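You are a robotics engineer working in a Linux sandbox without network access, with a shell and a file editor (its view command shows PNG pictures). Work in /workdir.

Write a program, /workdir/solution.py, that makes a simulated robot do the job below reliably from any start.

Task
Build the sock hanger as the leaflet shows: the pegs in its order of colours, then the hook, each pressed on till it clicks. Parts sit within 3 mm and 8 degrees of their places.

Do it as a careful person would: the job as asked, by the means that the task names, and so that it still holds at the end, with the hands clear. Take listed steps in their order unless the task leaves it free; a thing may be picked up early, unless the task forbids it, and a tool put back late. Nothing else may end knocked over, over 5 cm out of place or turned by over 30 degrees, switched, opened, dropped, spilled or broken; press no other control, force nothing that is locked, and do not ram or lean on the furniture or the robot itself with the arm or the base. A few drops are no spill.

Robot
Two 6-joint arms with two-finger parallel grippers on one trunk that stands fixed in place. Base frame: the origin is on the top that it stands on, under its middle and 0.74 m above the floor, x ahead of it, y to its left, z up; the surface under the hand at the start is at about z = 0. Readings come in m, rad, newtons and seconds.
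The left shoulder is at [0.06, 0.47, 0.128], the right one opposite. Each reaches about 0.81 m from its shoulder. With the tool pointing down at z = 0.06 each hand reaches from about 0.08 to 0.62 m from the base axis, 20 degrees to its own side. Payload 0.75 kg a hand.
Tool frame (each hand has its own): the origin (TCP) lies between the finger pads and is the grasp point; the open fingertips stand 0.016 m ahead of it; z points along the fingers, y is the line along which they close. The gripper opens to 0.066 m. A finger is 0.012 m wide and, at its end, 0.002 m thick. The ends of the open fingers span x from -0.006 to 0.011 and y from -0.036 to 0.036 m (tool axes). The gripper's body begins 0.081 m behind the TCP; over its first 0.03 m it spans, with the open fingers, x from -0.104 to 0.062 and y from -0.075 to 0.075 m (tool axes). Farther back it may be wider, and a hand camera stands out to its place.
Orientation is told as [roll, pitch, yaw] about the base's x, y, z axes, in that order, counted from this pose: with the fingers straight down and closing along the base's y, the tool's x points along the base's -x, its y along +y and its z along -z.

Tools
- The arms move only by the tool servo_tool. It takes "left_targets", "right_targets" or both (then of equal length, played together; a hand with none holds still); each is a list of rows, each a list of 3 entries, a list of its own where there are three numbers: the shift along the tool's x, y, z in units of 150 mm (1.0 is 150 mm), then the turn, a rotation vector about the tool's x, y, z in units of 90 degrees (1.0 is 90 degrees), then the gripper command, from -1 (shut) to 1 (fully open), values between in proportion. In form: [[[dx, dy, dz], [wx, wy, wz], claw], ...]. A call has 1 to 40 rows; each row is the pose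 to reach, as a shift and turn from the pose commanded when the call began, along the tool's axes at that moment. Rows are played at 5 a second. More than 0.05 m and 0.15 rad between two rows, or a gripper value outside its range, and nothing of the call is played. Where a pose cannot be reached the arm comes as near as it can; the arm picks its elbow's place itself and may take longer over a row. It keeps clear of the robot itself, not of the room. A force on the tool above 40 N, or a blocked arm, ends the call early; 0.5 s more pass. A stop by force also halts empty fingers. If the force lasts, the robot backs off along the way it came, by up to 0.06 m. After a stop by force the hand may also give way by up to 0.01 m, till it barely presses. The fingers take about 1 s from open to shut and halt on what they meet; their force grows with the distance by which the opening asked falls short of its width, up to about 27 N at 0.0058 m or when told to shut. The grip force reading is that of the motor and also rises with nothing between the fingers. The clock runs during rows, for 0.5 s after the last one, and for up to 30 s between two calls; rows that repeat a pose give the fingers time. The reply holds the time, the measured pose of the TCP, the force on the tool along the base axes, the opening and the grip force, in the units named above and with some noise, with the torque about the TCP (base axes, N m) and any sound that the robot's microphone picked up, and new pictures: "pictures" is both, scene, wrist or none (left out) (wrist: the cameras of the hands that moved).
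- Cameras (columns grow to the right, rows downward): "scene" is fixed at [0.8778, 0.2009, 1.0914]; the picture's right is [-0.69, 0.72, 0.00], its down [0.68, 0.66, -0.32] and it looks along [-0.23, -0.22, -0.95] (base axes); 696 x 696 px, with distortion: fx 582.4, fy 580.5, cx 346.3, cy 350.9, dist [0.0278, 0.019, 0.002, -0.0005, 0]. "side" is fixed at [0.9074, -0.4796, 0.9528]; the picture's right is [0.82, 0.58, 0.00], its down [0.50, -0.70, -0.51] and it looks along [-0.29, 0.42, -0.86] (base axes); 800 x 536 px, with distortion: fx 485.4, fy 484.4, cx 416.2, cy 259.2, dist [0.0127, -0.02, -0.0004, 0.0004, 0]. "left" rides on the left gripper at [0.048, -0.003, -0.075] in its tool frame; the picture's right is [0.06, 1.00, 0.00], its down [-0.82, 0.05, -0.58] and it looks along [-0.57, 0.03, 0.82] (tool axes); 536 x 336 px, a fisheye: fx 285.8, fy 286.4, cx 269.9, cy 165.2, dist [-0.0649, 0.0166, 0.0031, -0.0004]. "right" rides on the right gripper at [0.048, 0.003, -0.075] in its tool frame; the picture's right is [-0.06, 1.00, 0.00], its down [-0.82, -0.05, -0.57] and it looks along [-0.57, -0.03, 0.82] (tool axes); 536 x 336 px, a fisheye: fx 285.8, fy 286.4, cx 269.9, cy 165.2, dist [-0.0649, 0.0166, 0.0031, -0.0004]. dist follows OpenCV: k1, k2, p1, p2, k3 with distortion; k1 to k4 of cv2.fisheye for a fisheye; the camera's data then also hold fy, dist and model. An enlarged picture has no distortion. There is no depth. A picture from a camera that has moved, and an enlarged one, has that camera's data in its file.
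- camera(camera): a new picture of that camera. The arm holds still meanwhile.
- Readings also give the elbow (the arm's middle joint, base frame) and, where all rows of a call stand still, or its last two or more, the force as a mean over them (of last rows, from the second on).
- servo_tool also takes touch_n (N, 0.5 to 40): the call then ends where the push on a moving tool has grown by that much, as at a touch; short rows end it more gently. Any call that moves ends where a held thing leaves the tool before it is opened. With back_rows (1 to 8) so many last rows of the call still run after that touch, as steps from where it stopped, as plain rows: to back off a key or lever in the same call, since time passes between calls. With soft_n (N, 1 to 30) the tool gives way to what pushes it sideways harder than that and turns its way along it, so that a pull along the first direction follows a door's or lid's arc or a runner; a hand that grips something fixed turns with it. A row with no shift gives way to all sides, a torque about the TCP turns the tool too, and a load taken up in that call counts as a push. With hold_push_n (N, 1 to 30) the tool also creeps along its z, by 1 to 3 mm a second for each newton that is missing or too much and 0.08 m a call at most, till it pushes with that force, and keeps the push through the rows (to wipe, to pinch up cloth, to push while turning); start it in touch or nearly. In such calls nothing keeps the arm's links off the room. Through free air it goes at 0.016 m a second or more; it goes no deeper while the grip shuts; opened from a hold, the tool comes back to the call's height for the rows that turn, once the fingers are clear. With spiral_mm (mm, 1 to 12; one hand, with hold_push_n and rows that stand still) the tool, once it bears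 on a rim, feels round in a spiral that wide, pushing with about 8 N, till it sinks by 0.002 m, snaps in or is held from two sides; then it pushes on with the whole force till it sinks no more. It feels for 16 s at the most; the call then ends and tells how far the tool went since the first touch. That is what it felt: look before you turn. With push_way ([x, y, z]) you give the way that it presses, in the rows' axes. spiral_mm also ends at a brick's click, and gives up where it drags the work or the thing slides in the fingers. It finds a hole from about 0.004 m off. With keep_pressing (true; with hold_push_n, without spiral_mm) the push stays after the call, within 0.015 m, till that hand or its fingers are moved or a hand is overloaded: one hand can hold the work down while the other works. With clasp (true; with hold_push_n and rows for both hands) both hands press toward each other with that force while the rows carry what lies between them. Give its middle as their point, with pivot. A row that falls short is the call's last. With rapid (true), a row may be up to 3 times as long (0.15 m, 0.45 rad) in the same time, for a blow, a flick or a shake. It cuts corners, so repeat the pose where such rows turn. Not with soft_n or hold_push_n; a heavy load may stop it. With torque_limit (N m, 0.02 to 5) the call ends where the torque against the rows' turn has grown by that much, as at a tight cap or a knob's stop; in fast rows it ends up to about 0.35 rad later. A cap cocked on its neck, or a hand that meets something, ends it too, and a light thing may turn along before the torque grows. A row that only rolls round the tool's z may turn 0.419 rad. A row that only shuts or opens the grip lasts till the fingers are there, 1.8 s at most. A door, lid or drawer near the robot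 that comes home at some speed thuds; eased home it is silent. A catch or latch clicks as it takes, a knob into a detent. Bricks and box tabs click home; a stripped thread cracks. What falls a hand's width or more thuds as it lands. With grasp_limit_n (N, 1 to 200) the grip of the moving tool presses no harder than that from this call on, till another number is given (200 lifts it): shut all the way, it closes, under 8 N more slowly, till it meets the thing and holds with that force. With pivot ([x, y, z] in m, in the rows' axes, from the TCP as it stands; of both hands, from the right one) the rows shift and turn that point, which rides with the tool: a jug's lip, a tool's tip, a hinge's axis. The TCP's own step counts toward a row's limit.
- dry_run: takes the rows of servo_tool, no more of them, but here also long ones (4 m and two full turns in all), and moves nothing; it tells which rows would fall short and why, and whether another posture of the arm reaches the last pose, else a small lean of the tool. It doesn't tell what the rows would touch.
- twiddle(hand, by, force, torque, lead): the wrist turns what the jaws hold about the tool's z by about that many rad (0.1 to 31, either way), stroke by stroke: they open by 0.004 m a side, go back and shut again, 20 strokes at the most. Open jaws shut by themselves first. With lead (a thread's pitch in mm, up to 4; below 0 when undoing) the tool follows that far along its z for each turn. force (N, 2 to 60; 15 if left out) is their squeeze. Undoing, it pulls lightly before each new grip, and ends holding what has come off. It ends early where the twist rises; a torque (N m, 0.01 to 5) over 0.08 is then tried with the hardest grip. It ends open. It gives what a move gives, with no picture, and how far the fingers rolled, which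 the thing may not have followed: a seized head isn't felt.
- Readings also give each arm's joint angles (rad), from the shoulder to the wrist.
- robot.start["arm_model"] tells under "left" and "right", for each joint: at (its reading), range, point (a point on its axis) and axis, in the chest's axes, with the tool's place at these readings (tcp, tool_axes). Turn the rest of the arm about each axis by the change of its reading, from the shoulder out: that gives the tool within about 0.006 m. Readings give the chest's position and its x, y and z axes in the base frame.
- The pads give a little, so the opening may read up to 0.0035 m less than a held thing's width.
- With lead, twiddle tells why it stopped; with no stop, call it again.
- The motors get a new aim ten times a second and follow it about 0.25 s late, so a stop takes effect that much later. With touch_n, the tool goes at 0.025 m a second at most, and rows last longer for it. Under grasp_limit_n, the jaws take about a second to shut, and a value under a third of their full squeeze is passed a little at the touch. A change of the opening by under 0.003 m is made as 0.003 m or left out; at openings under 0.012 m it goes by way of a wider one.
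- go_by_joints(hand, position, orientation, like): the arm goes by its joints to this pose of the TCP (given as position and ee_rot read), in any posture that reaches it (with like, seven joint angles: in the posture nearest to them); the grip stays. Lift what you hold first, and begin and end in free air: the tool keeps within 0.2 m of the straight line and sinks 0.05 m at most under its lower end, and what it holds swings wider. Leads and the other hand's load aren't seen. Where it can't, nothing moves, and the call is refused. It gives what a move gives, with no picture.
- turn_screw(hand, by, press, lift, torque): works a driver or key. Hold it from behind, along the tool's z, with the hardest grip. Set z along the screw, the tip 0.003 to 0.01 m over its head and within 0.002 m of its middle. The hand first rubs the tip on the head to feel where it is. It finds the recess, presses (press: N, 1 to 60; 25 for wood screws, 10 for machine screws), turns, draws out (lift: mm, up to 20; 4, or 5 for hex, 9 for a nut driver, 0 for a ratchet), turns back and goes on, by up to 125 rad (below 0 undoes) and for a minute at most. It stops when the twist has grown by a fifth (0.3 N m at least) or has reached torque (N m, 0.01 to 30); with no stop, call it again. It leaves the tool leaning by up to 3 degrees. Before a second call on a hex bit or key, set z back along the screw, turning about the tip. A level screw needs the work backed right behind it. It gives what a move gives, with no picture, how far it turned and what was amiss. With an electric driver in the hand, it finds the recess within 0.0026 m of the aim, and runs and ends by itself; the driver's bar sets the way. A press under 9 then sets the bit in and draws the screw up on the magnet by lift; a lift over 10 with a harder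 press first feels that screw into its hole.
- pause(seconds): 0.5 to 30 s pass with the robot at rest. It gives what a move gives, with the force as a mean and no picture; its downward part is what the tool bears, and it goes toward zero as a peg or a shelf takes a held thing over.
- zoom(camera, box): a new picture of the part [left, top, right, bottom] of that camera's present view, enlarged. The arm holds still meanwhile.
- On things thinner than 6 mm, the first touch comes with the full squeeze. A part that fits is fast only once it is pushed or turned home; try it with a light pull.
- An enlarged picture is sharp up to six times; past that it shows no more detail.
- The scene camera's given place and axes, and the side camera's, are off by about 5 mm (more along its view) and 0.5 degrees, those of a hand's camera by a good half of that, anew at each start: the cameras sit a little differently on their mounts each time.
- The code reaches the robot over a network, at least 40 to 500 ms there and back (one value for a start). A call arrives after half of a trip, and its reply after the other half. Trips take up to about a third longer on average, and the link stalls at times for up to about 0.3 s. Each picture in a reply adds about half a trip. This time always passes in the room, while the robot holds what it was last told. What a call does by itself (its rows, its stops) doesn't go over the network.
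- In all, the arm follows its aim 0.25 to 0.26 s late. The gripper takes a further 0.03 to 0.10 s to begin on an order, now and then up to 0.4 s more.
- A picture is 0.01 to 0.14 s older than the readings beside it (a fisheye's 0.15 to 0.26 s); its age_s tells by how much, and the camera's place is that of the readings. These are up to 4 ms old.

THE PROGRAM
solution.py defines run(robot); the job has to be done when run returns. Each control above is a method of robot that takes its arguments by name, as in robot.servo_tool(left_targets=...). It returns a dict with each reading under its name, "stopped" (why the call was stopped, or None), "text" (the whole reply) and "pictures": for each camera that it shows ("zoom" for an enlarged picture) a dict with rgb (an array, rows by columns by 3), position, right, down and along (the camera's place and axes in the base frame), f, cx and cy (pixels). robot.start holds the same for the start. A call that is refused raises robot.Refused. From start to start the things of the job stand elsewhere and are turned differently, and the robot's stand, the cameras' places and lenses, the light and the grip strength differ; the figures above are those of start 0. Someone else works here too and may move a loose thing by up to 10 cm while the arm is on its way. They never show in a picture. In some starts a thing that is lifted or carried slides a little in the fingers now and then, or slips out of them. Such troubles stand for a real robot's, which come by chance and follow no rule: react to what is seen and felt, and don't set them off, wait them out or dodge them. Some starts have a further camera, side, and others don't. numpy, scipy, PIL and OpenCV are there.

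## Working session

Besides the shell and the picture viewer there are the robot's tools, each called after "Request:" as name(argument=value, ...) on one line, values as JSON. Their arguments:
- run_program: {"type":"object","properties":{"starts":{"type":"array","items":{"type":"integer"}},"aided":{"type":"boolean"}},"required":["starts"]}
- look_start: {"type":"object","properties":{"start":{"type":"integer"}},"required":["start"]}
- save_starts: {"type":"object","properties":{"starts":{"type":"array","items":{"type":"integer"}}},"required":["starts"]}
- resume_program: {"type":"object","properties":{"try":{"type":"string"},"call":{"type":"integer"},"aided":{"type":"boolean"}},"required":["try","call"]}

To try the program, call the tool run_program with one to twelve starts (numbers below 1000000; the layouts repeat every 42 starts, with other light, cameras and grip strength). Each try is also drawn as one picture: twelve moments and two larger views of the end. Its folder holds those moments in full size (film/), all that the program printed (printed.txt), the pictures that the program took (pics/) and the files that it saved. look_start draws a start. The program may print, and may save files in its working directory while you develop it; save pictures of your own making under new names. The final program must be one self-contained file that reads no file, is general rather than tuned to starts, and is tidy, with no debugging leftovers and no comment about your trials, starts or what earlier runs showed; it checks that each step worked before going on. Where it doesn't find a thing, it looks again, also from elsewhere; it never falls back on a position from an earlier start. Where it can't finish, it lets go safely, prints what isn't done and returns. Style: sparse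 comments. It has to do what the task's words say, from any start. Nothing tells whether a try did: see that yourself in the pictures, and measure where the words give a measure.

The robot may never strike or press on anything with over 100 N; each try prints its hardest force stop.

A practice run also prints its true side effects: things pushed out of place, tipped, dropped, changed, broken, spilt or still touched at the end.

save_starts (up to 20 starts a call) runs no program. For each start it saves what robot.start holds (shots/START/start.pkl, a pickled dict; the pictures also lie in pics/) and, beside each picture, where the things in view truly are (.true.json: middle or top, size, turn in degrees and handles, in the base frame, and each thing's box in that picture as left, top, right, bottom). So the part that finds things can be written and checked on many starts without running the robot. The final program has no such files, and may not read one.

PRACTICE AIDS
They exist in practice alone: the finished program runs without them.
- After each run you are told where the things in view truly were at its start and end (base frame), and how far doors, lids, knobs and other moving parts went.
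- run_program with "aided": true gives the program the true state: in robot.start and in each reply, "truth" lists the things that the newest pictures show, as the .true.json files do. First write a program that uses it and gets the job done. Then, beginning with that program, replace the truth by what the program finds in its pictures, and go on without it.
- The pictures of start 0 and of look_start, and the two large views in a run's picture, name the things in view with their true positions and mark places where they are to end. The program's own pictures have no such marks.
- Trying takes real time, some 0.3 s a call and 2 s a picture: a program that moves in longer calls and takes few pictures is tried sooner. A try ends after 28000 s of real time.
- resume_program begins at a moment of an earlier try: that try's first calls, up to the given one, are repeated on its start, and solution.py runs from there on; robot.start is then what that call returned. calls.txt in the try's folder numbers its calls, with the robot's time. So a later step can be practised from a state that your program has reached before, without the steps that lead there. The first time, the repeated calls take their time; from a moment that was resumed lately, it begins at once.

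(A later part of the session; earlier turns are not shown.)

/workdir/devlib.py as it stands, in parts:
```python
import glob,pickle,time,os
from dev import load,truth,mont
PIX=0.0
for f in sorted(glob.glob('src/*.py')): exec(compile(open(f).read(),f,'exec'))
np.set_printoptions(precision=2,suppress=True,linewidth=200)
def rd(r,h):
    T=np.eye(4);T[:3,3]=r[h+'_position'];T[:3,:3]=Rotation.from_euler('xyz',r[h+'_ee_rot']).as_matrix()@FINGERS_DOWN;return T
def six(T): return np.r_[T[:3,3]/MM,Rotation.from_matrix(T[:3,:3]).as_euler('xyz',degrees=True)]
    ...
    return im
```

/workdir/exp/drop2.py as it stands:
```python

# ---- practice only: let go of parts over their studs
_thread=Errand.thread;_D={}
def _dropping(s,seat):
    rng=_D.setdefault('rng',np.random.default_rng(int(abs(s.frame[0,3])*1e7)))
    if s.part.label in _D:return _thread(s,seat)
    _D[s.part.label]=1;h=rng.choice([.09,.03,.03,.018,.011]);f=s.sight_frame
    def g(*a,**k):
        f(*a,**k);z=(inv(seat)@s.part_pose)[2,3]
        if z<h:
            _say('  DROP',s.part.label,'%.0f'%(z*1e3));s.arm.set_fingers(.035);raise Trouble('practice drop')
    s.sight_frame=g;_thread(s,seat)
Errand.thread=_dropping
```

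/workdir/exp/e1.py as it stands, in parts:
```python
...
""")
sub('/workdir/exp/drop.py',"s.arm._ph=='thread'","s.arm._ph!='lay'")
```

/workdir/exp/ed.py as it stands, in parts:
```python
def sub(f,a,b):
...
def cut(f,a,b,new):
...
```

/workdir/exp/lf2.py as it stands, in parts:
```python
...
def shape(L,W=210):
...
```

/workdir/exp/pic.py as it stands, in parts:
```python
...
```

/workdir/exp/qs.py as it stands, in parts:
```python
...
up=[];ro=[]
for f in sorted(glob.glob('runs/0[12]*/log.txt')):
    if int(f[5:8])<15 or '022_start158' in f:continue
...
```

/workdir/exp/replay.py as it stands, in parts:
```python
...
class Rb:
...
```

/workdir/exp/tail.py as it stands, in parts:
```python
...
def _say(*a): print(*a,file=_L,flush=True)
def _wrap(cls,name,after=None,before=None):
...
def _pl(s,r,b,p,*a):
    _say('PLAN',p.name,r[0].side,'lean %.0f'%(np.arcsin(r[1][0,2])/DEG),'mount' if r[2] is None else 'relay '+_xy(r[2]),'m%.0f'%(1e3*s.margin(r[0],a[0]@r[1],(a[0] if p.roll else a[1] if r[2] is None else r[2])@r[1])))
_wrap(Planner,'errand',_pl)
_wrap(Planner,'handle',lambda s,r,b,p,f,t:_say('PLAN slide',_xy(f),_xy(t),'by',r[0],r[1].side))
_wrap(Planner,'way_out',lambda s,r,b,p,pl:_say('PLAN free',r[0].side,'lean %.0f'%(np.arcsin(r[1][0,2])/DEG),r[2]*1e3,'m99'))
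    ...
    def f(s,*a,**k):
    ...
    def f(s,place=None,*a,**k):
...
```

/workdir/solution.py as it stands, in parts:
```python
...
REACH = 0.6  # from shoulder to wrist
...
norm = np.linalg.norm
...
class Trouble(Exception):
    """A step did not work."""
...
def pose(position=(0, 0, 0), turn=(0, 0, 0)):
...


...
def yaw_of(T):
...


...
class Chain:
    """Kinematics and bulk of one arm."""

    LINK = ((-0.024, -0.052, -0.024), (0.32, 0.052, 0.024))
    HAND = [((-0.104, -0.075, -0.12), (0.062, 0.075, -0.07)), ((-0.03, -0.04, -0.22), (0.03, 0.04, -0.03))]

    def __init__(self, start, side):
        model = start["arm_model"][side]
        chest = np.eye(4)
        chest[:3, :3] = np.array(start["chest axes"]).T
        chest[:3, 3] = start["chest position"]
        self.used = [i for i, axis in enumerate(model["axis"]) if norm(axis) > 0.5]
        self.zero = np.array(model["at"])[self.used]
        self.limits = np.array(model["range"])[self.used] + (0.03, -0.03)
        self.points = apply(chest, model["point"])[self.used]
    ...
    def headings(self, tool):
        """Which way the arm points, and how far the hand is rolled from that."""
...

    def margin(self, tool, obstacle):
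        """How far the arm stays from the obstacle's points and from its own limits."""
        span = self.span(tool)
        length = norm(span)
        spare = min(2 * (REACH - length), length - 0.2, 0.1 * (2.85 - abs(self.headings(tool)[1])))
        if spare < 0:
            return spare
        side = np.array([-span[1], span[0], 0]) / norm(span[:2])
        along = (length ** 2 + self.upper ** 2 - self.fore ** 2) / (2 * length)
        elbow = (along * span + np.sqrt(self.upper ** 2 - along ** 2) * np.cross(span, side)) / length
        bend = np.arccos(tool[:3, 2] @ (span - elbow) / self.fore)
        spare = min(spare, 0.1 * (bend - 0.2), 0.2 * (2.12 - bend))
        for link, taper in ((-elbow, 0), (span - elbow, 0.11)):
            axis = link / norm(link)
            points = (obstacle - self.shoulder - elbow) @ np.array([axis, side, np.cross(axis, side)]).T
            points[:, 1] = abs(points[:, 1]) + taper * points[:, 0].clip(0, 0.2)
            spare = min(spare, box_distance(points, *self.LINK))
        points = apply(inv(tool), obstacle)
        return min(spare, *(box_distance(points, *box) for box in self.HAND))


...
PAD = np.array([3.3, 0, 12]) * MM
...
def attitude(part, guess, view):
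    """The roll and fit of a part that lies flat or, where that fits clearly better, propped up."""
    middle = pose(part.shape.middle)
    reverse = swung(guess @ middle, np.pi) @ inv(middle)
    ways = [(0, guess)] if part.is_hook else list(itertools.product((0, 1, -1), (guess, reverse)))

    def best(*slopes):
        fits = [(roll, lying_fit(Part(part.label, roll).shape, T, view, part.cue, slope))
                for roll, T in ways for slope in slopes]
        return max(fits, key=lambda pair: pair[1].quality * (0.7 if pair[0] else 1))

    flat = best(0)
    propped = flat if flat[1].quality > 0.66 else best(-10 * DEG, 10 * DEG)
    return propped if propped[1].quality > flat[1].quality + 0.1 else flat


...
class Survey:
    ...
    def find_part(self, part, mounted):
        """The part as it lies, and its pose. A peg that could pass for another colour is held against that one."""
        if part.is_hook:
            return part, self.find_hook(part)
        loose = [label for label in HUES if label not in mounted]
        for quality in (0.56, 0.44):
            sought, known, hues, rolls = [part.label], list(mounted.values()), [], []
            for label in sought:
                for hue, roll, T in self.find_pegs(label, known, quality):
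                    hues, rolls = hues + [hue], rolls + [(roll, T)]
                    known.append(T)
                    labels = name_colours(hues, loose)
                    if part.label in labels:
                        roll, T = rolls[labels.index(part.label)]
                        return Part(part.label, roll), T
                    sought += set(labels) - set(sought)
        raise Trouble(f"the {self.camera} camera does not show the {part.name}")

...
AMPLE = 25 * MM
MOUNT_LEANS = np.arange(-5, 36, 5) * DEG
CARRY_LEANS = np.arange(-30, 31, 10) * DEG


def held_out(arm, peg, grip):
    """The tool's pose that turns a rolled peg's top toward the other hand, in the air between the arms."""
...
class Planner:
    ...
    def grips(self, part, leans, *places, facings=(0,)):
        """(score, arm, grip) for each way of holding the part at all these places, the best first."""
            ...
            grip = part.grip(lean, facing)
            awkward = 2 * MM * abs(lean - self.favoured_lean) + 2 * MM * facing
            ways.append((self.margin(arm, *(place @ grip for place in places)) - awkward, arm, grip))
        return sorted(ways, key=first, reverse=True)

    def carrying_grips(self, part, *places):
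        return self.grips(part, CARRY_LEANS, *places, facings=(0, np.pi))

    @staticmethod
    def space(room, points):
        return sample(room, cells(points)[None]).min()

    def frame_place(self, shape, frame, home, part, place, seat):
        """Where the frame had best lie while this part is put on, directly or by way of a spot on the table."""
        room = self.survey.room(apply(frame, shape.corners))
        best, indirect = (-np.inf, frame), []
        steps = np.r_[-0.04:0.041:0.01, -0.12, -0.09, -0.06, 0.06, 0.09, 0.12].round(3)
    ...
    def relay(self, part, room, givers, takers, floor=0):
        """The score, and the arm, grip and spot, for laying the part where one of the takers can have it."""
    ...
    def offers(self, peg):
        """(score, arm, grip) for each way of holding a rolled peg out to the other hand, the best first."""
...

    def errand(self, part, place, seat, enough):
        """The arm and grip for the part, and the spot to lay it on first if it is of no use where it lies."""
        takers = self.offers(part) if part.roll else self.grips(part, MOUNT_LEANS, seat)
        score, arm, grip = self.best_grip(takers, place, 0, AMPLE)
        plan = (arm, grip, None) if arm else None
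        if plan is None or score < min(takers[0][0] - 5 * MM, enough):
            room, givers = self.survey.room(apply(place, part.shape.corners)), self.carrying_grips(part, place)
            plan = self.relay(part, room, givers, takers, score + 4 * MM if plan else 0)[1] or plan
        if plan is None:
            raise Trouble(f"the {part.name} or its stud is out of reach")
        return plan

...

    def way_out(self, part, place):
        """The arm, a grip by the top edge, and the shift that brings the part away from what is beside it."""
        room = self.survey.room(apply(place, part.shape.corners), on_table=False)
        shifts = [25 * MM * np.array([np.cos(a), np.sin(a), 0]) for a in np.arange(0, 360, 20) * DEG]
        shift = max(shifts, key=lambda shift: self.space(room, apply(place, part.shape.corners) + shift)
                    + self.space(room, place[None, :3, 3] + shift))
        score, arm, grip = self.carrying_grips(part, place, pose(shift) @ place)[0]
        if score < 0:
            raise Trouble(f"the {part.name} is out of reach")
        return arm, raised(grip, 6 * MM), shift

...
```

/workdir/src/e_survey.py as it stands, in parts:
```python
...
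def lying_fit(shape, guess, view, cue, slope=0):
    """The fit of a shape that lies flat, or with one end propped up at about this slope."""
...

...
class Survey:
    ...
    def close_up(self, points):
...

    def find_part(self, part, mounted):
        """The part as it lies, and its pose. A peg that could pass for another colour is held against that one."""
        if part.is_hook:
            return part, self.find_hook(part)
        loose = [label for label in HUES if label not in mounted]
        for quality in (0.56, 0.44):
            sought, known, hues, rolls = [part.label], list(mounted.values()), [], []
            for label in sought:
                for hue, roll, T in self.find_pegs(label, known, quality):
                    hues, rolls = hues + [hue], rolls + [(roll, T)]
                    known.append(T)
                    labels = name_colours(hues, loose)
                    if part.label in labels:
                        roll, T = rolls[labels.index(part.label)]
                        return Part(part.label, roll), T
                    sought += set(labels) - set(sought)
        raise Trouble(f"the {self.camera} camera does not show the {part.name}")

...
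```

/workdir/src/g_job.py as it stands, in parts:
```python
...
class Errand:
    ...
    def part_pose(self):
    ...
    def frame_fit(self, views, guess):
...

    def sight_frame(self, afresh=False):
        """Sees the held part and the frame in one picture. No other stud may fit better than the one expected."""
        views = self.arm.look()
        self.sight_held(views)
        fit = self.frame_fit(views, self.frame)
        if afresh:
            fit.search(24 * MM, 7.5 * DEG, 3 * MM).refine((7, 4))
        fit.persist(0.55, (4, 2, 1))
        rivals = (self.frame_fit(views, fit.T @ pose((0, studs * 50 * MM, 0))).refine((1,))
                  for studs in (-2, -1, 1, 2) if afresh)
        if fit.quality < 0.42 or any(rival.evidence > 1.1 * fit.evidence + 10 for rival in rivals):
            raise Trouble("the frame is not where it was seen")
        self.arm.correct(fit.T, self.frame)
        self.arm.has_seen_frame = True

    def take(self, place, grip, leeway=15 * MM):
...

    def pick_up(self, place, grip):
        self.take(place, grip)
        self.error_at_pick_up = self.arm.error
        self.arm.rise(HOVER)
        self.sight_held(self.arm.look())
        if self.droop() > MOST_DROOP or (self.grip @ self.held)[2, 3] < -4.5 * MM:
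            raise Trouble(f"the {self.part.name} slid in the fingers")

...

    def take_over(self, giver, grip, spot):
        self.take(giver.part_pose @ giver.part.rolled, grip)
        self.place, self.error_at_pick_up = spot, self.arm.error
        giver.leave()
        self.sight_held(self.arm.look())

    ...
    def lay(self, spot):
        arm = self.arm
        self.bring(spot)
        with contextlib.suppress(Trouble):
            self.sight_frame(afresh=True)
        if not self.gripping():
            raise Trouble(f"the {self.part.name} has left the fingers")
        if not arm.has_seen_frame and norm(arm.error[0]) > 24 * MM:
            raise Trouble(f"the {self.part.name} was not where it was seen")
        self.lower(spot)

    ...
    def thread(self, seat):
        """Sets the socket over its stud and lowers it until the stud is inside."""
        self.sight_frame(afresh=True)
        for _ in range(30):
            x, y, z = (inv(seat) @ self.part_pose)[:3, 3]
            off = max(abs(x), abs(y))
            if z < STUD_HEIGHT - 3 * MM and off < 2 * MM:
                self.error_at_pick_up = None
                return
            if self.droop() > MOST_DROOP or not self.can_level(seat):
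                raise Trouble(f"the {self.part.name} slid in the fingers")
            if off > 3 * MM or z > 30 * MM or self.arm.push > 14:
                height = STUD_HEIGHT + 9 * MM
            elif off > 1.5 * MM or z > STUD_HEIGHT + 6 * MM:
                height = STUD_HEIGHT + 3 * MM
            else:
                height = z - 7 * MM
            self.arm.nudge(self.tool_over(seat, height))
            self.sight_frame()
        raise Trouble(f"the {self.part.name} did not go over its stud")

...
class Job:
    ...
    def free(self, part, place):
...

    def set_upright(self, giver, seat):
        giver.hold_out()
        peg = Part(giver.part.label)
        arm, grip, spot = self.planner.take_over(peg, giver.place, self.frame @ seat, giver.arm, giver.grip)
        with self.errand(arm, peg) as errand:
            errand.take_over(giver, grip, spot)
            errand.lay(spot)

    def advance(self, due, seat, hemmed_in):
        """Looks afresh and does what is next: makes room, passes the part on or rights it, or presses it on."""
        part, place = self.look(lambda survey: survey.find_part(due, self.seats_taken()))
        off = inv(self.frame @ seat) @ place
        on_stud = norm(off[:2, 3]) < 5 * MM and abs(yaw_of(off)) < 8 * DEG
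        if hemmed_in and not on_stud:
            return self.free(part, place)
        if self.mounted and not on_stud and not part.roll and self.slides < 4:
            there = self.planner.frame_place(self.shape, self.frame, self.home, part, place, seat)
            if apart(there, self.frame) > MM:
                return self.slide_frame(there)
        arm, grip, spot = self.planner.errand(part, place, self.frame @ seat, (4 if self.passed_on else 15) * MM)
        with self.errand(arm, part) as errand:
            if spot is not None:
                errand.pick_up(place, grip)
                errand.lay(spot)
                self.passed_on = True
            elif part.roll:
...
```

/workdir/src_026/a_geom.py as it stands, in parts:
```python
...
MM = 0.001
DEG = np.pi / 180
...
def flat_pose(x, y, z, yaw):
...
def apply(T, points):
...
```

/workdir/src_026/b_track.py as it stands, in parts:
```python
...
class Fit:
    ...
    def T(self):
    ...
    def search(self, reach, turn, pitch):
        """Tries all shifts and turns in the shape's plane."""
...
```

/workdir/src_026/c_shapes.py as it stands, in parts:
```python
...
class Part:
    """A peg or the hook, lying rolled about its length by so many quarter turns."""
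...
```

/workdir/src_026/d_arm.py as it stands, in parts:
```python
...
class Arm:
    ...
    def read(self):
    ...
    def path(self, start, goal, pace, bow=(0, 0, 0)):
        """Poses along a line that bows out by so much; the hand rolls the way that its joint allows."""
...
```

```bash
cd /workdir && sed -n '/DROP/,$p' runs/027_start187/log.txt | cut -c1-175 | head -48; cat > /tmp/t.py <<'E'
import sys,re;sys.path.insert(0,'exp')
from replay import *
ims=[]
for s,ks in (('187',(1,2,3,4,5)),('191',(-1,)),('193',(-1,)),('150',(1,2,4,-6,-1))):
    R=Rb('027_start'+s);L=open(R.run+'/log.txt').read().split('\n')
    ns=[int(a.split()[3]) for a,b in zip(L,L[1:]) if a.startswith('survey scene') and ('   part' in b or 'find_part' in b)]
    for k in ks:
        im=cv2.resize(cv2.imread(R.P[ns[k]][2]),(320,320));cv2.putText(im,'%s %d'%(s,k),(3,16),0,.6,(255,0,255),2);ims.append(im)
cv2.imwrite('v/a.png',np.vstack([np.hstack(ims[k:k+4]) for k in(0,4,8)]))
E
./py /tmp/t.py
```

```text
  DROP red 10
TROUBLE in thread practice drop q 
survey scene pic 33 leaflet (215 1 -2) frame (476 -19 3) 93 88 72
   part red peg (480 -170 3)   67 27x7 41x7 31x7 36x7 27x7
PLAN red peg right lean 0 mount m25
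  take 
   loose [-14.9  -0.5  46.8] moved [  0.0   0.0   0.0  -0.0   0.0   0.0] 81 t73 F[ -4.1  -3.5  -1.2] w65.7 
   loose [ -0.1  -3.1  20.2] moved [  0.0  -0.0   0.0  -0.0   0.0   0.0] 80 t76 F[ -4.2  -2.9  -0.4] w31.6 
   loose [ -0.7  -0.2   5.7] moved [  0.0  -0.0  -0.0  -0.0   0.0   0.0] 81 t78 F[  0.8   0.2   0.8] w31.6 
   loose [ -0.3   0.1   1.0] moved [  0.0  -0.0   0.0   0.0  -0.0   0.0] 77 t80 F[  0.1   0.0   0.8] w31.6 
  thread 80 80
TROUBLE in sight_frame the frame is not where it was seen q 79 79 45 57x11 48/139 43/115 77/236
  lower 
   end [ -0.4   1.2   3.6   0.2   0.1  -0.0] t100 F[ -1.3  -1.1  -1.2] w15.5 
survey scene pic 49 leaflet (215 1 -2) frame (476 -21 3) 93 88 73
   part red peg (539 -157 -175) SLOPE9 ROLL1 29x7 28x7 50x7 49x7 45x7 56x7 30x7 41x7 37x7 40x7 67 69 48x7 48x7 53x7 50x7 63 68
PLAN red peg right lean -10 mount m25
  take 
   loose [ 16.5  -5.6  73.0] moved [  0.0  -0.0   0.0  -0.0   0.0  -0.0] 67x19 t122 F[ -4.4  -3.4  -0.8] w65.7 
TROUBLE in sight_loose the red peg is not where it was seen q 34x25
survey scene pic 57 leaflet (215 1 -2) frame (476 -21 3) 93 88 73
   part red peg (539 -157 -175) SLOPE9 ROLL1 29x7 28x7 51x7 49x7 42x7 56x7 29x7 42x7 37x7 40x7 66 68 49x7 48x7 52x7 47x7 64 68
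PLAN red peg right lean -10 mount m25
  take 
   loose [ 14.5  -3.7  74.1] moved [  0.0   0.0   0.0   0.0  -0.0   0.0] 65 t150 F[ -3.6  -3.5  -0.2] w65.7 
   loose [  1.0   2.1  23.9] moved [ -0.5  -8.3   0.8 -10.3   0.5  -1.8] 76 t153 F[  0.4  -0.6   0.7] w27.6 
   loose [ -2.7   2.3   3.9] moved [ -0.3  -7.7   1.3 -16.7   0.2  -2.8] 66x3 t155 F[  3.4   2.6  -1.8] w27.6 
   loose [ -6.4   3.0  -6.2] moved [ -0.4  -7.0   1.9 -24.3   0.4  -4.1] 53x25 t158 F[  5.0   4.3  -2.3] w27.6 
TROUBLE in sight_loose the red peg is not where it was seen q 37x25
survey scene pic 71 leaflet (215 1 -2) frame (476 -21 3) 93 88 73
   part red peg (484 -159 1) SLOPE11 ROLL-1 30x7 29x7 50x7 49x7 44x7 56x7 29x7 42x7 42x7 38x7 67 68 48x7 48x7 53x7 49x7 64 69
PLAN red peg right lean 0 mount m25
  take 
   loose [ -9.6   1.0  64.8] moved [ -0.0   0.0  -0.0   0.0   0.0   0.0] 76 t185 F[ -6.6  -3.5  -0.9] w65.7 
   loose [ -2.8  -2.3  17.0] moved [ -0.0   0.0  -0.0   0.0   0.0   0.0] 74 t188 F[  3.8   2.0   0.9] w27.6 
   loose [  0.1  -0.3   3.2] moved [ -0.0  -0.0   0.0   0.0  -0.0  -0.0] 74 t190 F[  6.6   3.4  -0.3] w27.7 
   loose [  0.5  -1.7  -0.2] moved [  0.0   0.0   0.0   0.0  -0.0   0.0] 73 t192 F[  6.5   4.0  -0.3] w27.7 
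TROUBLE in pick_up the red peg sits badly in the fingers q 30 30
  lower 
   end [ -0.4   1.0   5.9   0.3  -0.3   0.1] t214 F[ -0.7  -0.5  -0.6] w12.5 
survey scene pic 85 leaflet (215 1 -2) frame (483 -4 -0) 93 88 72
TROUBLE in find_part the scene camera does not show the red peg q 31x7 32x7 32x7 29x7 41x7 30x7 41x7 42x7 33x7 39x7 35x7 34x7 33x7 40x7 47x7 49x7 25x7 46x7 82 23x7 34x7 31x7 3
survey side pic 96 leaflet (234 -4 -2) frame (500 -10 -1) 91 91 77
TROUBLE in find_part the side camera does not show the red peg q 36x7 42x7 37x7 41x7 34x7 43x7 32x7 44x7 62x7 32x7 29x7 34x7 34x7 29x7 28x7 34x7 38x7 31x7 31x7 33x7 34x7 30x7 
survey scene pic 107 leaflet (215 1 -2) frame (483 -4 -0) 93 88 71
TROUBLE in find_part the scene camera does not show the red peg q 31x7 31x7 32x7 29x7 42x7 31x7 41x7 41x7 33x7 38x7 35x7 34x7 33x7 40x7 46x7 49x7 25x7 45x7 82 23x7 35x7 32x7 3
survey side pic 118 leaflet (234 -4 -2) frame (500 -10 -1) 91 91 76
TROUBLE in find_part the side camera does not show the red peg q 31x7 41x7 37x7 41x7 34x7 44x7 31x7 43x7 63x2 35x7 29x7 35x7 28x7 28x7 27x7 34x7 37x7 24x7 31x7 33x7 33x7 31x7 
```

View /workdir/v/a.png

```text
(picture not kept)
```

```bash
cd /workdir
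grep "^survey\|DROP\|   frame" runs/027_start191/log.txt | cut -c1-150 | tail -11 | head -7; cat > exp/prop2.py <<'E'
import sys,re;sys.path.insert(0,'exp')
from replay import *
for run in sorted(glob.glob('runs/'+sys.argv[1]+'*')):
    R=Rb(run[5:]);L=open(run+'/log.txt').read().split('\n');out=[]
    S=None
    for a,b in zip(L,L[1:]):
        if a.startswith('survey scene') and b.startswith('   part') and 'ROLL' not in b:
            n=int(a.split()[3])
            if S is None:R.n=n-3;S=Survey(R,'scene')
            R.n=n;part=Part(b.split()[1]);x,y,w=map(float,re.search(r'\((.*?)\)',b)[1].split());g=flat_pose(x*MM,y*MM,0,w*DEG)
            v=S.close_up(apply(g,part.shape.corners));fs=[lying_fit(part.shape,g,v,part.cue,s*DEG) for s in(0,-10,10)]
            p=max(fs[1:],key=lambda f:f.quality);d=p.quality-fs[0].quality
            if d>0:out.append('%s %.0f%+.0f(%.0f)'%(part.label[:2],100*fs[0].quality,100*d,-np.arcsin(p.T[2,0])/DEG))
    print(run[5:],*out,flush=True)
E
(./py exp/prop2.py 026 > /tmp/a.txt &  ./py exp/prop2.py 027 >/tmp/b.txt; ./py exp/prop2.py 023_start18 >>/tmp/b.txt; wait); cat /tmp/a.txt /tmp/b.txt
```

```text
   frame [  2.6   2.0  67.9   0.5   4.1  -1.7] corr [ -1.6   0.8   1.8] held [ -0.1  -0.6   4.8] 78 78 81 81 54/72 32/19 47/62 33/8 t330 F[ -5.6   6.7
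survey scene pic 114 leaflet (219 -20 -7) frame (570 17 -16) 94 91 90
   frame [ -3.9   1.5  69.5  -0.0  -0.3   0.1] corr [ -0.2   0.7  -0.9] held [ -0.1  -0.5   0.4] 81 80 75 76 63/199 69/249 68/150 63/85 t392 F[ -5.8  
   frame [ -3.4  -1.7  20.5  -1.3   0.7  -0.0] corr [  0.4   0.3  -0.0] held [ -0.2  -0.4   0.4] 84 84 43x25 t397 F[  0.3   1.2   0.3] w15.7 
   frame [ -0.5  -1.3  17.1  -0.3   1.8   0.1] corr [ -0.4  -0.4   0.4] held [ -0.2  -0.4   0.4] 83 84 70 t402 F[  1.8   1.9  -1.1] w15.7 
  DROP orange 17
survey scene pic 134 leaflet (219 -20 -7) frame (571 17 -16) 94 91 90
026_start190
026_start191
026_start192
026_start193 te 78+0(2)
026_start194 ho 58+2(-4)
026_start195
026_start196
026_start197 re 81+0(-1) ye 77+5(-1) ye 77+5(-1) gr 79+0(-1)
026_start198
026_start199
026_start200
026_start201
027_start150 or 58+23(14) te 56+9(11) te 57+3(10) te 53+8(10) te 53+8(10) te 56+3(10) te 55+6(10)
027_start187 re 67+9(-1)
027_start191
027_start193 re 68+18(-1) ye 67+11(7) te 78+0(1) te 78+0(2) te 65+16(11) te 64+18(10) te 66+15(11) te 62+19(10) te 66+16(10)
023_start180 re 66+1(-4)
023_start181
023_start182
023_start183
023_start184
023_start185
023_start186
023_start187
023_start188
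023_start189
```

```bash
cd /workdir && cat > /tmp/e.py <<'E'
import sys;sys.path.insert(0,'/workdir/exp')
from ed import sub,cut
sub('e','flat[1].quality > 0.66 else','flat[1].quality > 0.72 else')
sub('e','flat[1].quality + 0.1 else','flat[1].quality + 0.06 else')
sub('e','(0.56, 0.44)','(0.56, 0.38)')
sub('a','''        """How far the arm stays from the obstacle's points and from its own limits."""
        span = self.span(tool)
        length = norm(span)
        spare = min(2 * (REACH - length), length - 0.2, 0.1 * (2.85 - abs(self.headings(tool)[1])))
''','''        """How far the arm stays from the obstacle's points, from the table and from its own limits."""
        span = self.span(tool)
        length, height = norm(span), apply(tool, self.PALM)[:, 2].min()
        spare = min(2 * (REACH - length), length - 0.2, 0.1 * (2.85 - abs(self.headings(tool)[1])),
                    10 * (height - 0.022))
''')
sub('a','''(0.03, 0.04, -0.03))]
''','''(0.03, 0.04, -0.03))]
    PALM = np.array([(x, y, -0.081) for x in (-0.104, 0.062) for y in (-0.075, 0.075)])
''')
sub('f','''CARRY_LEANS = np.arange(-30, 31, 10) * DEG
''','''CARRY_LEANS = np.arange(-30, 31, 10) * DEG
UTMOST_LEANS = np.arange(-35, 51, 5) * DEG
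JAWS = pose((30 * MM, 0, 0))
''')
cut('f','    def carrying_grips','    @staticmethod','''    def carrying_grips(self, part, *places):
        ways = self.grips(part, CARRY_LEANS, *places, facings=(0, np.pi))
        return ways if ways[0][0] > 5 * MM else self.grips(part, UTMOST_LEANS, *places, facings=(0, np.pi))

''')
sub('f','''    def errand(self, part, place, seat, enough):''','''    def takers(self, part, seat):
        return self.offers(part) if part.roll else self.grips(part, MOUNT_LEANS, seat)

    def errand(self, part, place, seat, enough):''')
sub('f','''        takers = self.offers(part) if part.roll else self.grips(part, MOUNT_LEANS, seat)
        score''','''        takers = self.takers(part, seat)
        score''')
cut('f','    def take_over','    def way_out','''    def lay_aside(self, part, place, seat, givers):
        """The arm, grip and spot for laying the part within reach, if possible ready for its next step."""
        room = self.survey.room(apply(place, part.shape.corners))
        for takers in (self.takers(part, seat), self.carrying_grips(part)):
            plan = self.relay(part, room, givers, takers)[1]
            if plan:
                return plan
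        raise Trouble(f"the {part.name} cannot be laid within reach")

    def retrieve(self, part, place, seat):
        """The arm, grip and spot for laying a propped-up part flat. A peg is best taken by its jaws."""
        holds = [(0, np.eye(4))] if part.is_hook else [(0, JAWS), (8 * MM, np.eye(4))]
        givers = [(max(score - cost, score / 4), arm, hold @ grip)
                  for cost, hold in holds for score, arm, grip in self.carrying_grips(part, place @ hold)]
        return self.lay_aside(part, place, seat, sorted(givers, key=first, reverse=True))

    def take_over(self, peg, place, seat, giver, grip):
        """The other arm, its grip on the jaws of the peg held out to it, and the spot to lay it on."""
        arm = next(arm for arm in self.arms if arm is not giver)
        grip = JAWS @ (peg.grip(-10 * DEG) if grip[1, 1] > 0 else peg.grip(10 * DEG, np.pi))
        return self.lay_aside(peg, place, seat, [(AMPLE, arm, grip)])

''')
sub('g','''    def sight_frame(self, afresh=False):''','''    def sight_frame(self):''')
sub('g','''        fit = self.frame_fit(views, self.frame)
''','''        fit, afresh = self.frame_fit(views, self.frame), self.part_pose[2, 3] > 40 * MM
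''')
s=open('/workdir/src/g_job.py').read().replace('self.sight_frame(afresh=True)','self.sight_frame()');open('/workdir/src/g_job.py','w').write(s)
sub('g','''    def pick_up(self, place, grip):
        self.take(place, grip)
        self.error_at_pick_up = self.arm.error
''','''    def pick_up(self, place, grip, resort=None):
        """Lifts the part. If anything goes wrong from here on, it is laid at the resort or where it was."""
        self.take(place, grip)
        self.place, self.error_at_pick_up = self.place if resort is None else resort, self.arm.error
''')
sub('g','''    def set_upright(self, giver, seat):''','''    def lay_flat(self, part, place, seat):
        arm, grip, spot = self.planner.retrieve(part, place, self.frame @ seat)
        with self.errand(arm, part) as errand:
            errand.pick_up(place, grip, resort=spot)
            errand.lay(spot)

    def set_upright(self, giver, seat):''')
sub('g','''        on_stud = norm(off[:2, 3]) < 5 * MM and abs(yaw_of(off)) < 8 * DEG
''','''        on_stud = norm(off[:2, 3]) < 5 * MM and abs(yaw_of(off)) < 8 * DEG and not part.roll
''')
sub('g','''            return self.free(part, place)
''','''            return self.free(part, place)
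        if apply(place, part.shape.middle)[2] > 3 * MM and not on_stud:
            return self.lay_flat(part, place, seat)
''')
sub('/workdir/exp/tail.py',"_wrap(Planner,'errand',_pl)\n","_wrap(Planner,'errand',_pl);_wrap(Planner,'retrieve',lambda s,r,b,p,*a:(_say('  retrieve at %.0f'%(1e3*apply(r[1],PAD)[0])),_pl(s,r,b,p,*a)))\n")
E
python3 /tmp/e.py; ./mk; cat exp/drop2.py >> solution.py; cat > /tmp/t.py <<'E'
from devlib import *
for lab,r in(('red',0),('red',1),('hook',0)):
    print([(l,round(1e3*apply(Part(lab,r).grip(l*DEG),Chain.PALM)[:,2].min())) for l in(-40,-35,-30,35,45,50)])
E
./py /tmp/t.py
```

```text
[(-40, 12), (-35, 24), (-30, 36), (35, 52), (45, 34), (50, 25)]
[(-40, 14), (-35, 26), (-30, 38), (35, 54), (45, 36), (50, 27)]
[(-40, 13), (-35, 26), (-30, 38), (35, 53), (45, 35), (50, 26)]
```

Request:
run_program(starts=[191,187,193,150])

```text
start 191: the program ran to its end; ended at 289 s after 134 calls; force stops 0; side effects: none; picture: runs/028_start191/film.png
truly, at the start (base frame, m): sock hanger frame middle [0.478, -0.015, 0.009], turned 73.0 degrees; red sock peg middle [0.455, -0.297, 0.011], turned 99.0 degrees; orange sock peg middle [0.579, 0.318, 0.011], turned 78.0 degrees; yellow sock peg middle [0.564, -0.281, 0.011], turned 99.0 degrees; green sock peg middle [0.581, -0.389, 0.011], turned 99.0 degrees; teal sock peg middle [0.592, 0.381, 0.011], turned 78.0 degrees; blue sock peg middle [0.472, -0.406, 0.011], turned 99.0 degrees; purple sock peg middle [0.566, 0.254, 0.011], turned 78.0 degrees; hanger hook middle [0.467, 0.341, 0.01], turned 78.0 degrees; hanger leaflet middle [0.223, -0.018, 0.133], turned 82.0 degrees; hanger hook tray middle [0.523, 0.329, 0.007], turned 78.0 degrees; hanger peg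 tray middle [0.521, -0.343, 0.007], turned 99.0 degrees
truly, at the end (base frame, m): sock hanger frame middle [0.478, -0.015, 0.009], turned 73.0 degrees; red sock peg middle [0.493, -0.173, 0.015], turned 81.0 degrees; orange sock peg middle [0.579, 0.318, 0.011], turned 78.0 degrees; yellow sock peg middle [0.564, -0.281, 0.011], turned 99.0 degrees; green sock peg middle [0.581, -0.389, 0.011], turned 99.0 degrees; teal sock peg middle [0.592, 0.381, 0.011], turned 78.0 degrees; blue sock peg middle [0.472, -0.406, 0.011], turned 99.0 degrees; purple sock peg middle [0.566, 0.254, 0.011], turned 78.0 degrees; hanger hook middle [0.467, 0.341, 0.01], turned 78.0 degrees; hanger peg tray middle [0.521, -0.343, 0.007], turned 99.0 degrees; hanger hook tray middle [0.523, 0.329, 0.007], turned 78.0 degrees
Setback: practice drop.
Setback: the red peg is not where it was seen.
Setback: the red peg is not where it was seen.
Setback: the red peg is not where it was seen.
Setback: the red peg is not where it was seen.
Setback: the red peg is not where it was seen.
Not done: the red peg is not where it was seen. Still to go on: red, orange, yellow, green, teal, blue, purple, hook.
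real 359 s

start 187: the program ran to its end; ended at 1768 s after 1252 calls; force stops 0; side effects: none; picture: runs/028_start187/film.png
truly, at the start (base frame, m): sock hanger frame middle [0.454, -0.026, 0.009], turned 93.0 degrees; red sock peg middle [0.456, -0.296, 0.011], turned 82.0 degrees; orange sock peg middle [0.574, 0.352, 0.011], turned 81.0 degrees; yellow sock peg middle [0.565, -0.312, 0.011], turned 82.0 degrees; green sock peg middle [0.549, -0.421, 0.011], turned 82.0 degrees; teal sock peg middle [0.585, 0.416, 0.011], turned 81.0 degrees; blue sock peg middle [0.44, -0.405, 0.011], turned 82.0 degrees; purple sock peg middle [0.564, 0.288, 0.011], turned 81.0 degrees; hanger hook middle [0.462, 0.371, 0.01], turned 81.0 degrees; hanger leaflet middle [0.228, -0.003, 0.133], turned 88.0 degrees; hanger hook tray middle [0.518, 0.361, 0.007], turned 81.0 degrees; hanger peg tray middle [0.506, -0.359, 0.007], turned 82.0 degrees
truly, at the end (base frame, m): sock hanger frame middle [0.461, -0.026, 0.009], turned 93.0 degrees; red sock peg middle [0.528, -0.173, 0.012], turned 92.0 degrees; orange sock peg middle [0.526, -0.123, 0.012], turned 93.0 degrees; yellow sock peg middle [0.523, -0.073, 0.012], turned 93.0 degrees; green sock peg middle [0.521, -0.023, 0.011], turned 93.0 degrees; teal sock peg middle [0.519, 0.026, 0.012], turned 92.0 degrees; blue sock peg middle [0.516, 0.076, 0.012], turned 92.0 degrees; purple sock peg middle [0.514, 0.126, 0.012], turned 91.0 degrees; hanger hook middle [0.398, -0.029, 0.011], turned 93.0 degrees; hanger peg tray middle [0.506, -0.359, 0.007], turned 82.0 degrees; hanger hook tray middle [0.518, 0.361, 0.007], turned 81.0 degrees
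Setback: practice drop.
Setback: the fingers did not shut on the red peg.
Setback: practice drop.
Setback: practice drop.
Setback: practice drop.
Setback: practice drop.
Setback: practice drop.
Setback: the frame is not where it was seen.
Setback: practice drop.
Setback: the hook is not where it was seen.
Setback: practice drop.
The sock hanger is built.
real 2211 s

start 193: the program ran to its end; ended at 1036 s after 793 calls; force stops 0; side effects: none; picture: runs/028_start193/film.png
truly, at the start (base frame, m): sock hanger frame middle [0.481, -0.025, 0.009], turned 86.0 degrees; red sock peg middle [0.45, -0.299, 0.011], turned 87.0 degrees; orange sock peg middle [0.562, 0.334, 0.011], turned 94.0 degrees; yellow sock peg middle [0.56, -0.305, 0.011], turned 87.0 degrees; green sock peg middle [0.554, -0.415, 0.011], turned 87.0 degrees; teal sock peg middle [0.557, 0.399, 0.011], turned 94.0 degrees; blue sock peg middle [0.444, -0.409, 0.011], turned 87.0 degrees; purple sock peg middle [0.566, 0.269, 0.011], turned 94.0 degrees; hanger hook middle [0.447, 0.327, 0.01], turned 94.0 degrees; hanger leaflet middle [0.212, 0.007, 0.133], turned 74.0 degrees; hanger hook tray middle [0.505, 0.33, 0.007], turned 94.0 degrees; hanger peg tray middle [0.505, -0.357, 0.007], turned 87.0 degrees
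truly, at the end (base frame, m): sock hanger frame middle [0.452, -0.042, 0.009], turned 85.0 degrees; red sock peg middle [0.498, -0.197, 0.012], turned 85.0 degrees; orange sock peg middle [0.503, -0.147, 0.012], turned 85.0 degrees; yellow sock peg middle [0.507, -0.097, 0.012], turned 86.0 degrees; green sock peg middle [0.512, -0.047, 0.012], turned 85.0 degrees; teal sock peg middle [0.528, 0.017, 0.01], turned 175.0 degrees; blue sock peg middle [0.444, -0.409, 0.011], turned 87.0 degrees; purple sock peg middle [0.566, 0.269, 0.011], turned 94.0 degrees; hanger hook middle [0.447, 0.327, 0.01], turned 94.0 degrees; hanger peg tray middle [0.505, -0.357, 0.007], turned 87.0 degrees; hanger hook tray middle [0.505, 0.33, 0.007], turned 94.0 degrees
Setback: practice drop.
Setback: practice drop.
Setback: practice drop.
Setback: practice drop.
Setback: the fingers did not get round the green peg.
Setback: the green peg is out of reach.
Setback: the green peg cannot be laid within reach.
Setback: practice drop.
Setback: the teal peg sits badly in the fingers.
Setback: the teal peg or its stud is out of reach.
Setback: the teal peg or its stud is out of reach.
Setback: the teal peg or its stud is out of reach.
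Setback: the teal peg or its stud is out of reach.
Setback: the teal peg or its stud is out of reach.
Not done: the teal peg or its stud is out of reach. Still to go on: teal, blue, purple, hook.
real 1378 s

start 150: the program ran to its end; ended at 228 s after 159 calls; force stops 0; side effects: none; picture: runs/028_start150/film.png
truly, at the start (base frame, m): sock hanger frame middle [0.485, -0.019, 0.009], turned 87.0 degrees; red sock peg middle [0.42, -0.272, 0.011], turned 90.0 degrees; orange sock peg middle [0.567, 0.319, 0.011], turned 81.0 degrees; yellow sock peg middle [0.53, -0.272, 0.011], turned 90.0 degrees; green sock peg middle [0.529, -0.382, 0.011], turned 90.0 degrees; teal sock peg middle [0.577, 0.383, 0.011], turned 81.0 degrees; blue sock peg middle [0.419, -0.382, 0.011], turned 90.0 degrees; purple sock peg middle [0.558, 0.255, 0.011], turned 81.0 degrees; hanger hook middle [0.454, 0.336, 0.01], turned 81.0 degrees; hanger leaflet middle [0.203, 0.043, 0.133], turned 81.0 degrees; hanger peg tray middle [0.478, -0.327, 0.007], turned 90.0 degrees; hanger hook tray middle [0.511, 0.327, 0.007], turned 81.0 degrees
truly, at the end (base frame, m): sock hanger frame middle [0.483, -0.013, 0.009], turned 87.0 degrees; red sock peg middle [0.546, -0.193, 0.006], turned -82.0 degrees; orange sock peg middle [0.567, 0.319, 0.011], turned 81.0 degrees; yellow sock peg middle [0.536, -0.258, 0.011], turned 98.0 degrees; green sock peg middle [0.552, -0.367, 0.011], turned 97.0 degrees; teal sock peg middle [0.577, 0.383, 0.011], turned 81.0 degrees; blue sock peg middle [0.438, -0.38, 0.011], turned 98.0 degrees; purple sock peg middle [0.558, 0.255, 0.011], turned 81.0 degrees; hanger hook middle [0.454, 0.336, 0.01], turned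 81.0 degrees; hanger peg tray middle [0.492, -0.32, 0.007], turned 98.0 degrees; hanger hook tray middle [0.511, 0.327, 0.007], turned 81.0 degrees
Setback: practice drop.
Setback: the fingers did not shut on the red peg.
Setback: the fingers did not shut on the red peg.
Setback: the fingers did not shut on the red peg.
Setback: the fingers did not shut on the red peg.
Setback: the fingers did not shut on the red peg.
Not done: the fingers did not shut on the red peg. Still to go on: red, orange, yellow, green, teal, blue, purple, hook.
real 292 s
```

```bash
cd /workdir && ./mk; cat > exp/crops.py <<'E'
import sys,re;sys.path.insert(0,'exp')
from replay import *
ims=[]
for spec in sys.argv[1:]:
    s,ks=spec.split(':');R=Rb(s);L=open(R.run+'/log.txt').read().split('\n')
    ns=[int(a.split()[3]) for a,b in zip(L,L[1:]) if a.startswith('survey') and ('   part' in b or 'find_part' in b)]
    for k in ks.split(','):
        im=cv2.resize(cv2.imread(R.P[ns[int(k.rstrip('h'))]+2*k.count('h')][2]),(256,256));cv2.putText(im,'%s %s'%(s[9:],k),(3,16),0,.6,(255,0,255),2);ims.append(im)
ims+=[ims[0]*0]*(-len(ims)%5)
cv2.imwrite('v/a.png',np.vstack([np.hstack(ims[k:k+5]) for k in range(0,len(ims),5)]))
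E
./py exp/crops.py 028_start191:1,1h 028_start193:-1 028_start150:1,1h,2,2h,3,5,5h; for s in 191 150; do sed -n '/DROP/,$p' runs/028_start$s/log.txt | grep -v "^survey\|  take" | cut -c1-150 | sed -n 3,$([ $s = 191 ] && echo 7 || echo 22)p; done; grep "DROP\|PLAN\|   part\|TROUBLE\|level\|retrieve" runs/028_start193/log.txt | cut -c1-75 | tail -34 | head -26
```

```text
   part red peg (461 -165 -17)   85 26x7 40x7 31x7 39x7 35x7 32x7 44x7 40x7 45x7 28x7 56x7 33x7 35x7 41x7 47x7 49x7 58x7 49x7 42x7 40x7 55x7 58x7 65x7
PLAN red peg right lean 0 mount m25
   loose [ -7.1  -9.2  60.1] moved [ -0.0  -0.0  -0.0  -0.0   0.0  -0.0] 41x25 t99 F[ -1.6  -1.7   0.5] w65.5 
TROUBLE in sight_loose the red peg is not where it was seen q 36x25
   part red peg (458 -165 -17)   85 26x7 40x7 29x7 39x7 34x7 33x7 44x7 42x7 46x7 27x7 57x7 31x7 44x7 42x7 47x7 50x7 56x7 49x7 43x7 39x7 41x7 62x7 60x7
   part red peg (523 -228 8)  ROLL2 68 26x7 45x7 34x7 60x7 37x7 62x7 64 28x7 34x7 44x7 40x7 33x7 38x7 50x7 47x7 52x7 42x7
PLAN red peg right lean 0 mount m25
   loose [ -2.9 -24.8  62.9] moved [  0.0   0.0   0.0   0.0  -0.0   0.0] 76 t70 F[ -5.4  -2.7   0.0] w65.5 
   loose [ -2.7  -1.5  20.5] moved [  0.0  -0.0  -0.0  -0.0   0.0   0.0] 74 t73 F[ -5.9  -2.4   0.5] w31.5 
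   loose [  0.1  -0.6   4.5] moved [ -0.0  -0.0   0.0  -0.0   0.0   0.0] 79 t75 F[ -3.8  -2.7   0.8] w31.5 
   loose [  1.1   0.3   1.1] moved [  0.0   0.0  -0.0  -0.0   0.0   0.0] 77 t76 F[  1.8   0.0   2.6] w31.7 
TROUBLE in take the fingers did not shut on the red peg q 
   part red peg (523 -227 8)  ROLL2 68 38x7 55x7 60x7 80 45x7 59x7 62x2 36x7 41x7 56x7 50x7 72 71 76 78 51x7 52x7
PLAN free right lean 20 [ 19.2  16.1   0.0] m99
   loose [-24.9 -27.2  56.0] moved [ -0.0  -0.0  -0.0  -0.0   0.0   0.0] 75 t103 F[ -3.7  -2.2  -0.7] w66.0 
   loose [ -4.5  -1.6  16.6] moved [ -0.0  -0.0   0.0  -0.0  -0.0   0.0] 73 t107 F[ -3.0  -3.2   0.4] w26.0 
   loose [ -0.7  -0.9   2.8] moved [ -0.0  -0.0   0.0  -0.0  -0.0   0.0] 71 t109 F[ -3.6  -2.9   0.8] w26.0 
   loose [  1.4   0.7   1.0] moved [ -0.0  -0.0   0.0  -0.0  -0.0   0.0] 72 t110 F[  1.6   0.6   1.3] w26.0 
TROUBLE in take the fingers did not shut on the red peg q 
   part red peg (523 -225 8)  ROLL2 38x7 69 67 56x7 44x7 79 37x7 40x7 59x7 64 70 66 56x7 52x7 51x7 47x7 79 78
PLAN red peg right lean 10 mount m25
   loose [-14.3 -25.7  60.8] moved [ -0.0   0.0  -0.0  -0.0   0.0   0.0] 75 t137 F[ -4.4  -1.9  -1.1] w66.0 
   loose [ -3.2  -0.9  19.2] moved [ -0.0   0.0   0.0   0.0  -0.0  -0.0] 74 t140 F[ -5.3  -3.5   0.0] w32.0 
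   loose [ -0.3  -1.7   3.7] moved [ -0.0   0.0   0.0   0.0   0.0  -0.0] 73 t142 F[ -2.2  -3.3  -0.1] w32.0 
   loose [  2.0  -0.4   1.7] moved [ -0.0  -0.0  -0.0   0.0   0.0   0.0] 71 t144 F[  0.9   0.9   0.3] w32.0 
TROUBLE in take the fingers did not get round the green peg q 
   part green peg (516 -3 -10) SLOPE10 ROLL-1 29x7 36x7 55x7 52x7 45x7 69 3
TROUBLE in way_out the green peg is out of reach q 
   part green peg (567 -13 171) SLOPE-11 ROLL1 30x7 36x7 55x7 52x7 45x7 69 
TROUBLE in retrieve the green peg cannot be laid within reach q 
   part green peg (516 -3 -9) SLOPE9 ROLL-1 30x7 36x7 55x7 52x7 44x7 69 31x
  retrieve at 0
PLAN green peg right lean 50 relay (605 -180 0) m21
TROUBLE in sight_frame the frame is not where it was seen q 81 81 0 0x25
   part green peg (604 -174 0)  ROLL-1 31x7 40x7 44x7 55x7 43x7 79
PLAN green peg right lean 20 mount m25
   part green peg (418 75 80)   31x7 69 29x7 43x7 34x7 42x7 28x7 28x7 52x7 
PLAN green peg right lean 25 mount m25
   part teal peg (534 405 4)   32x7 79 32x7 30x7 30x7 53x7
PLAN slide (497 -23 -5) (487 -43 -5) by 3 right
   part teal peg (534 405 4)   31x7 78 32x7 30x7 31x7 53x7
PLAN teal peg left lean -10 relay (418 100 80) m25
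   part teal peg (418 99 79)   32x7 76 26x7 45x7 30x7 41x7
PLAN teal peg right lean 35 mount m25
  DROP teal 21
TROUBLE in thread practice drop q 
   part teal peg (497 22 -11)  ROLL-1 29x7 34x7 54x7 49x7 43x7 72
PLAN teal peg right lean 45 relay (593 -180 0) m2
TROUBLE in pick_up the teal peg sits badly in the fingers q 22 22
   part teal peg (506 32 -16)  ROLL-1 28x7 32x7 58x7 53x7 45x7 77
TROUBLE in errand the teal peg or its stud is out of reach q 
```

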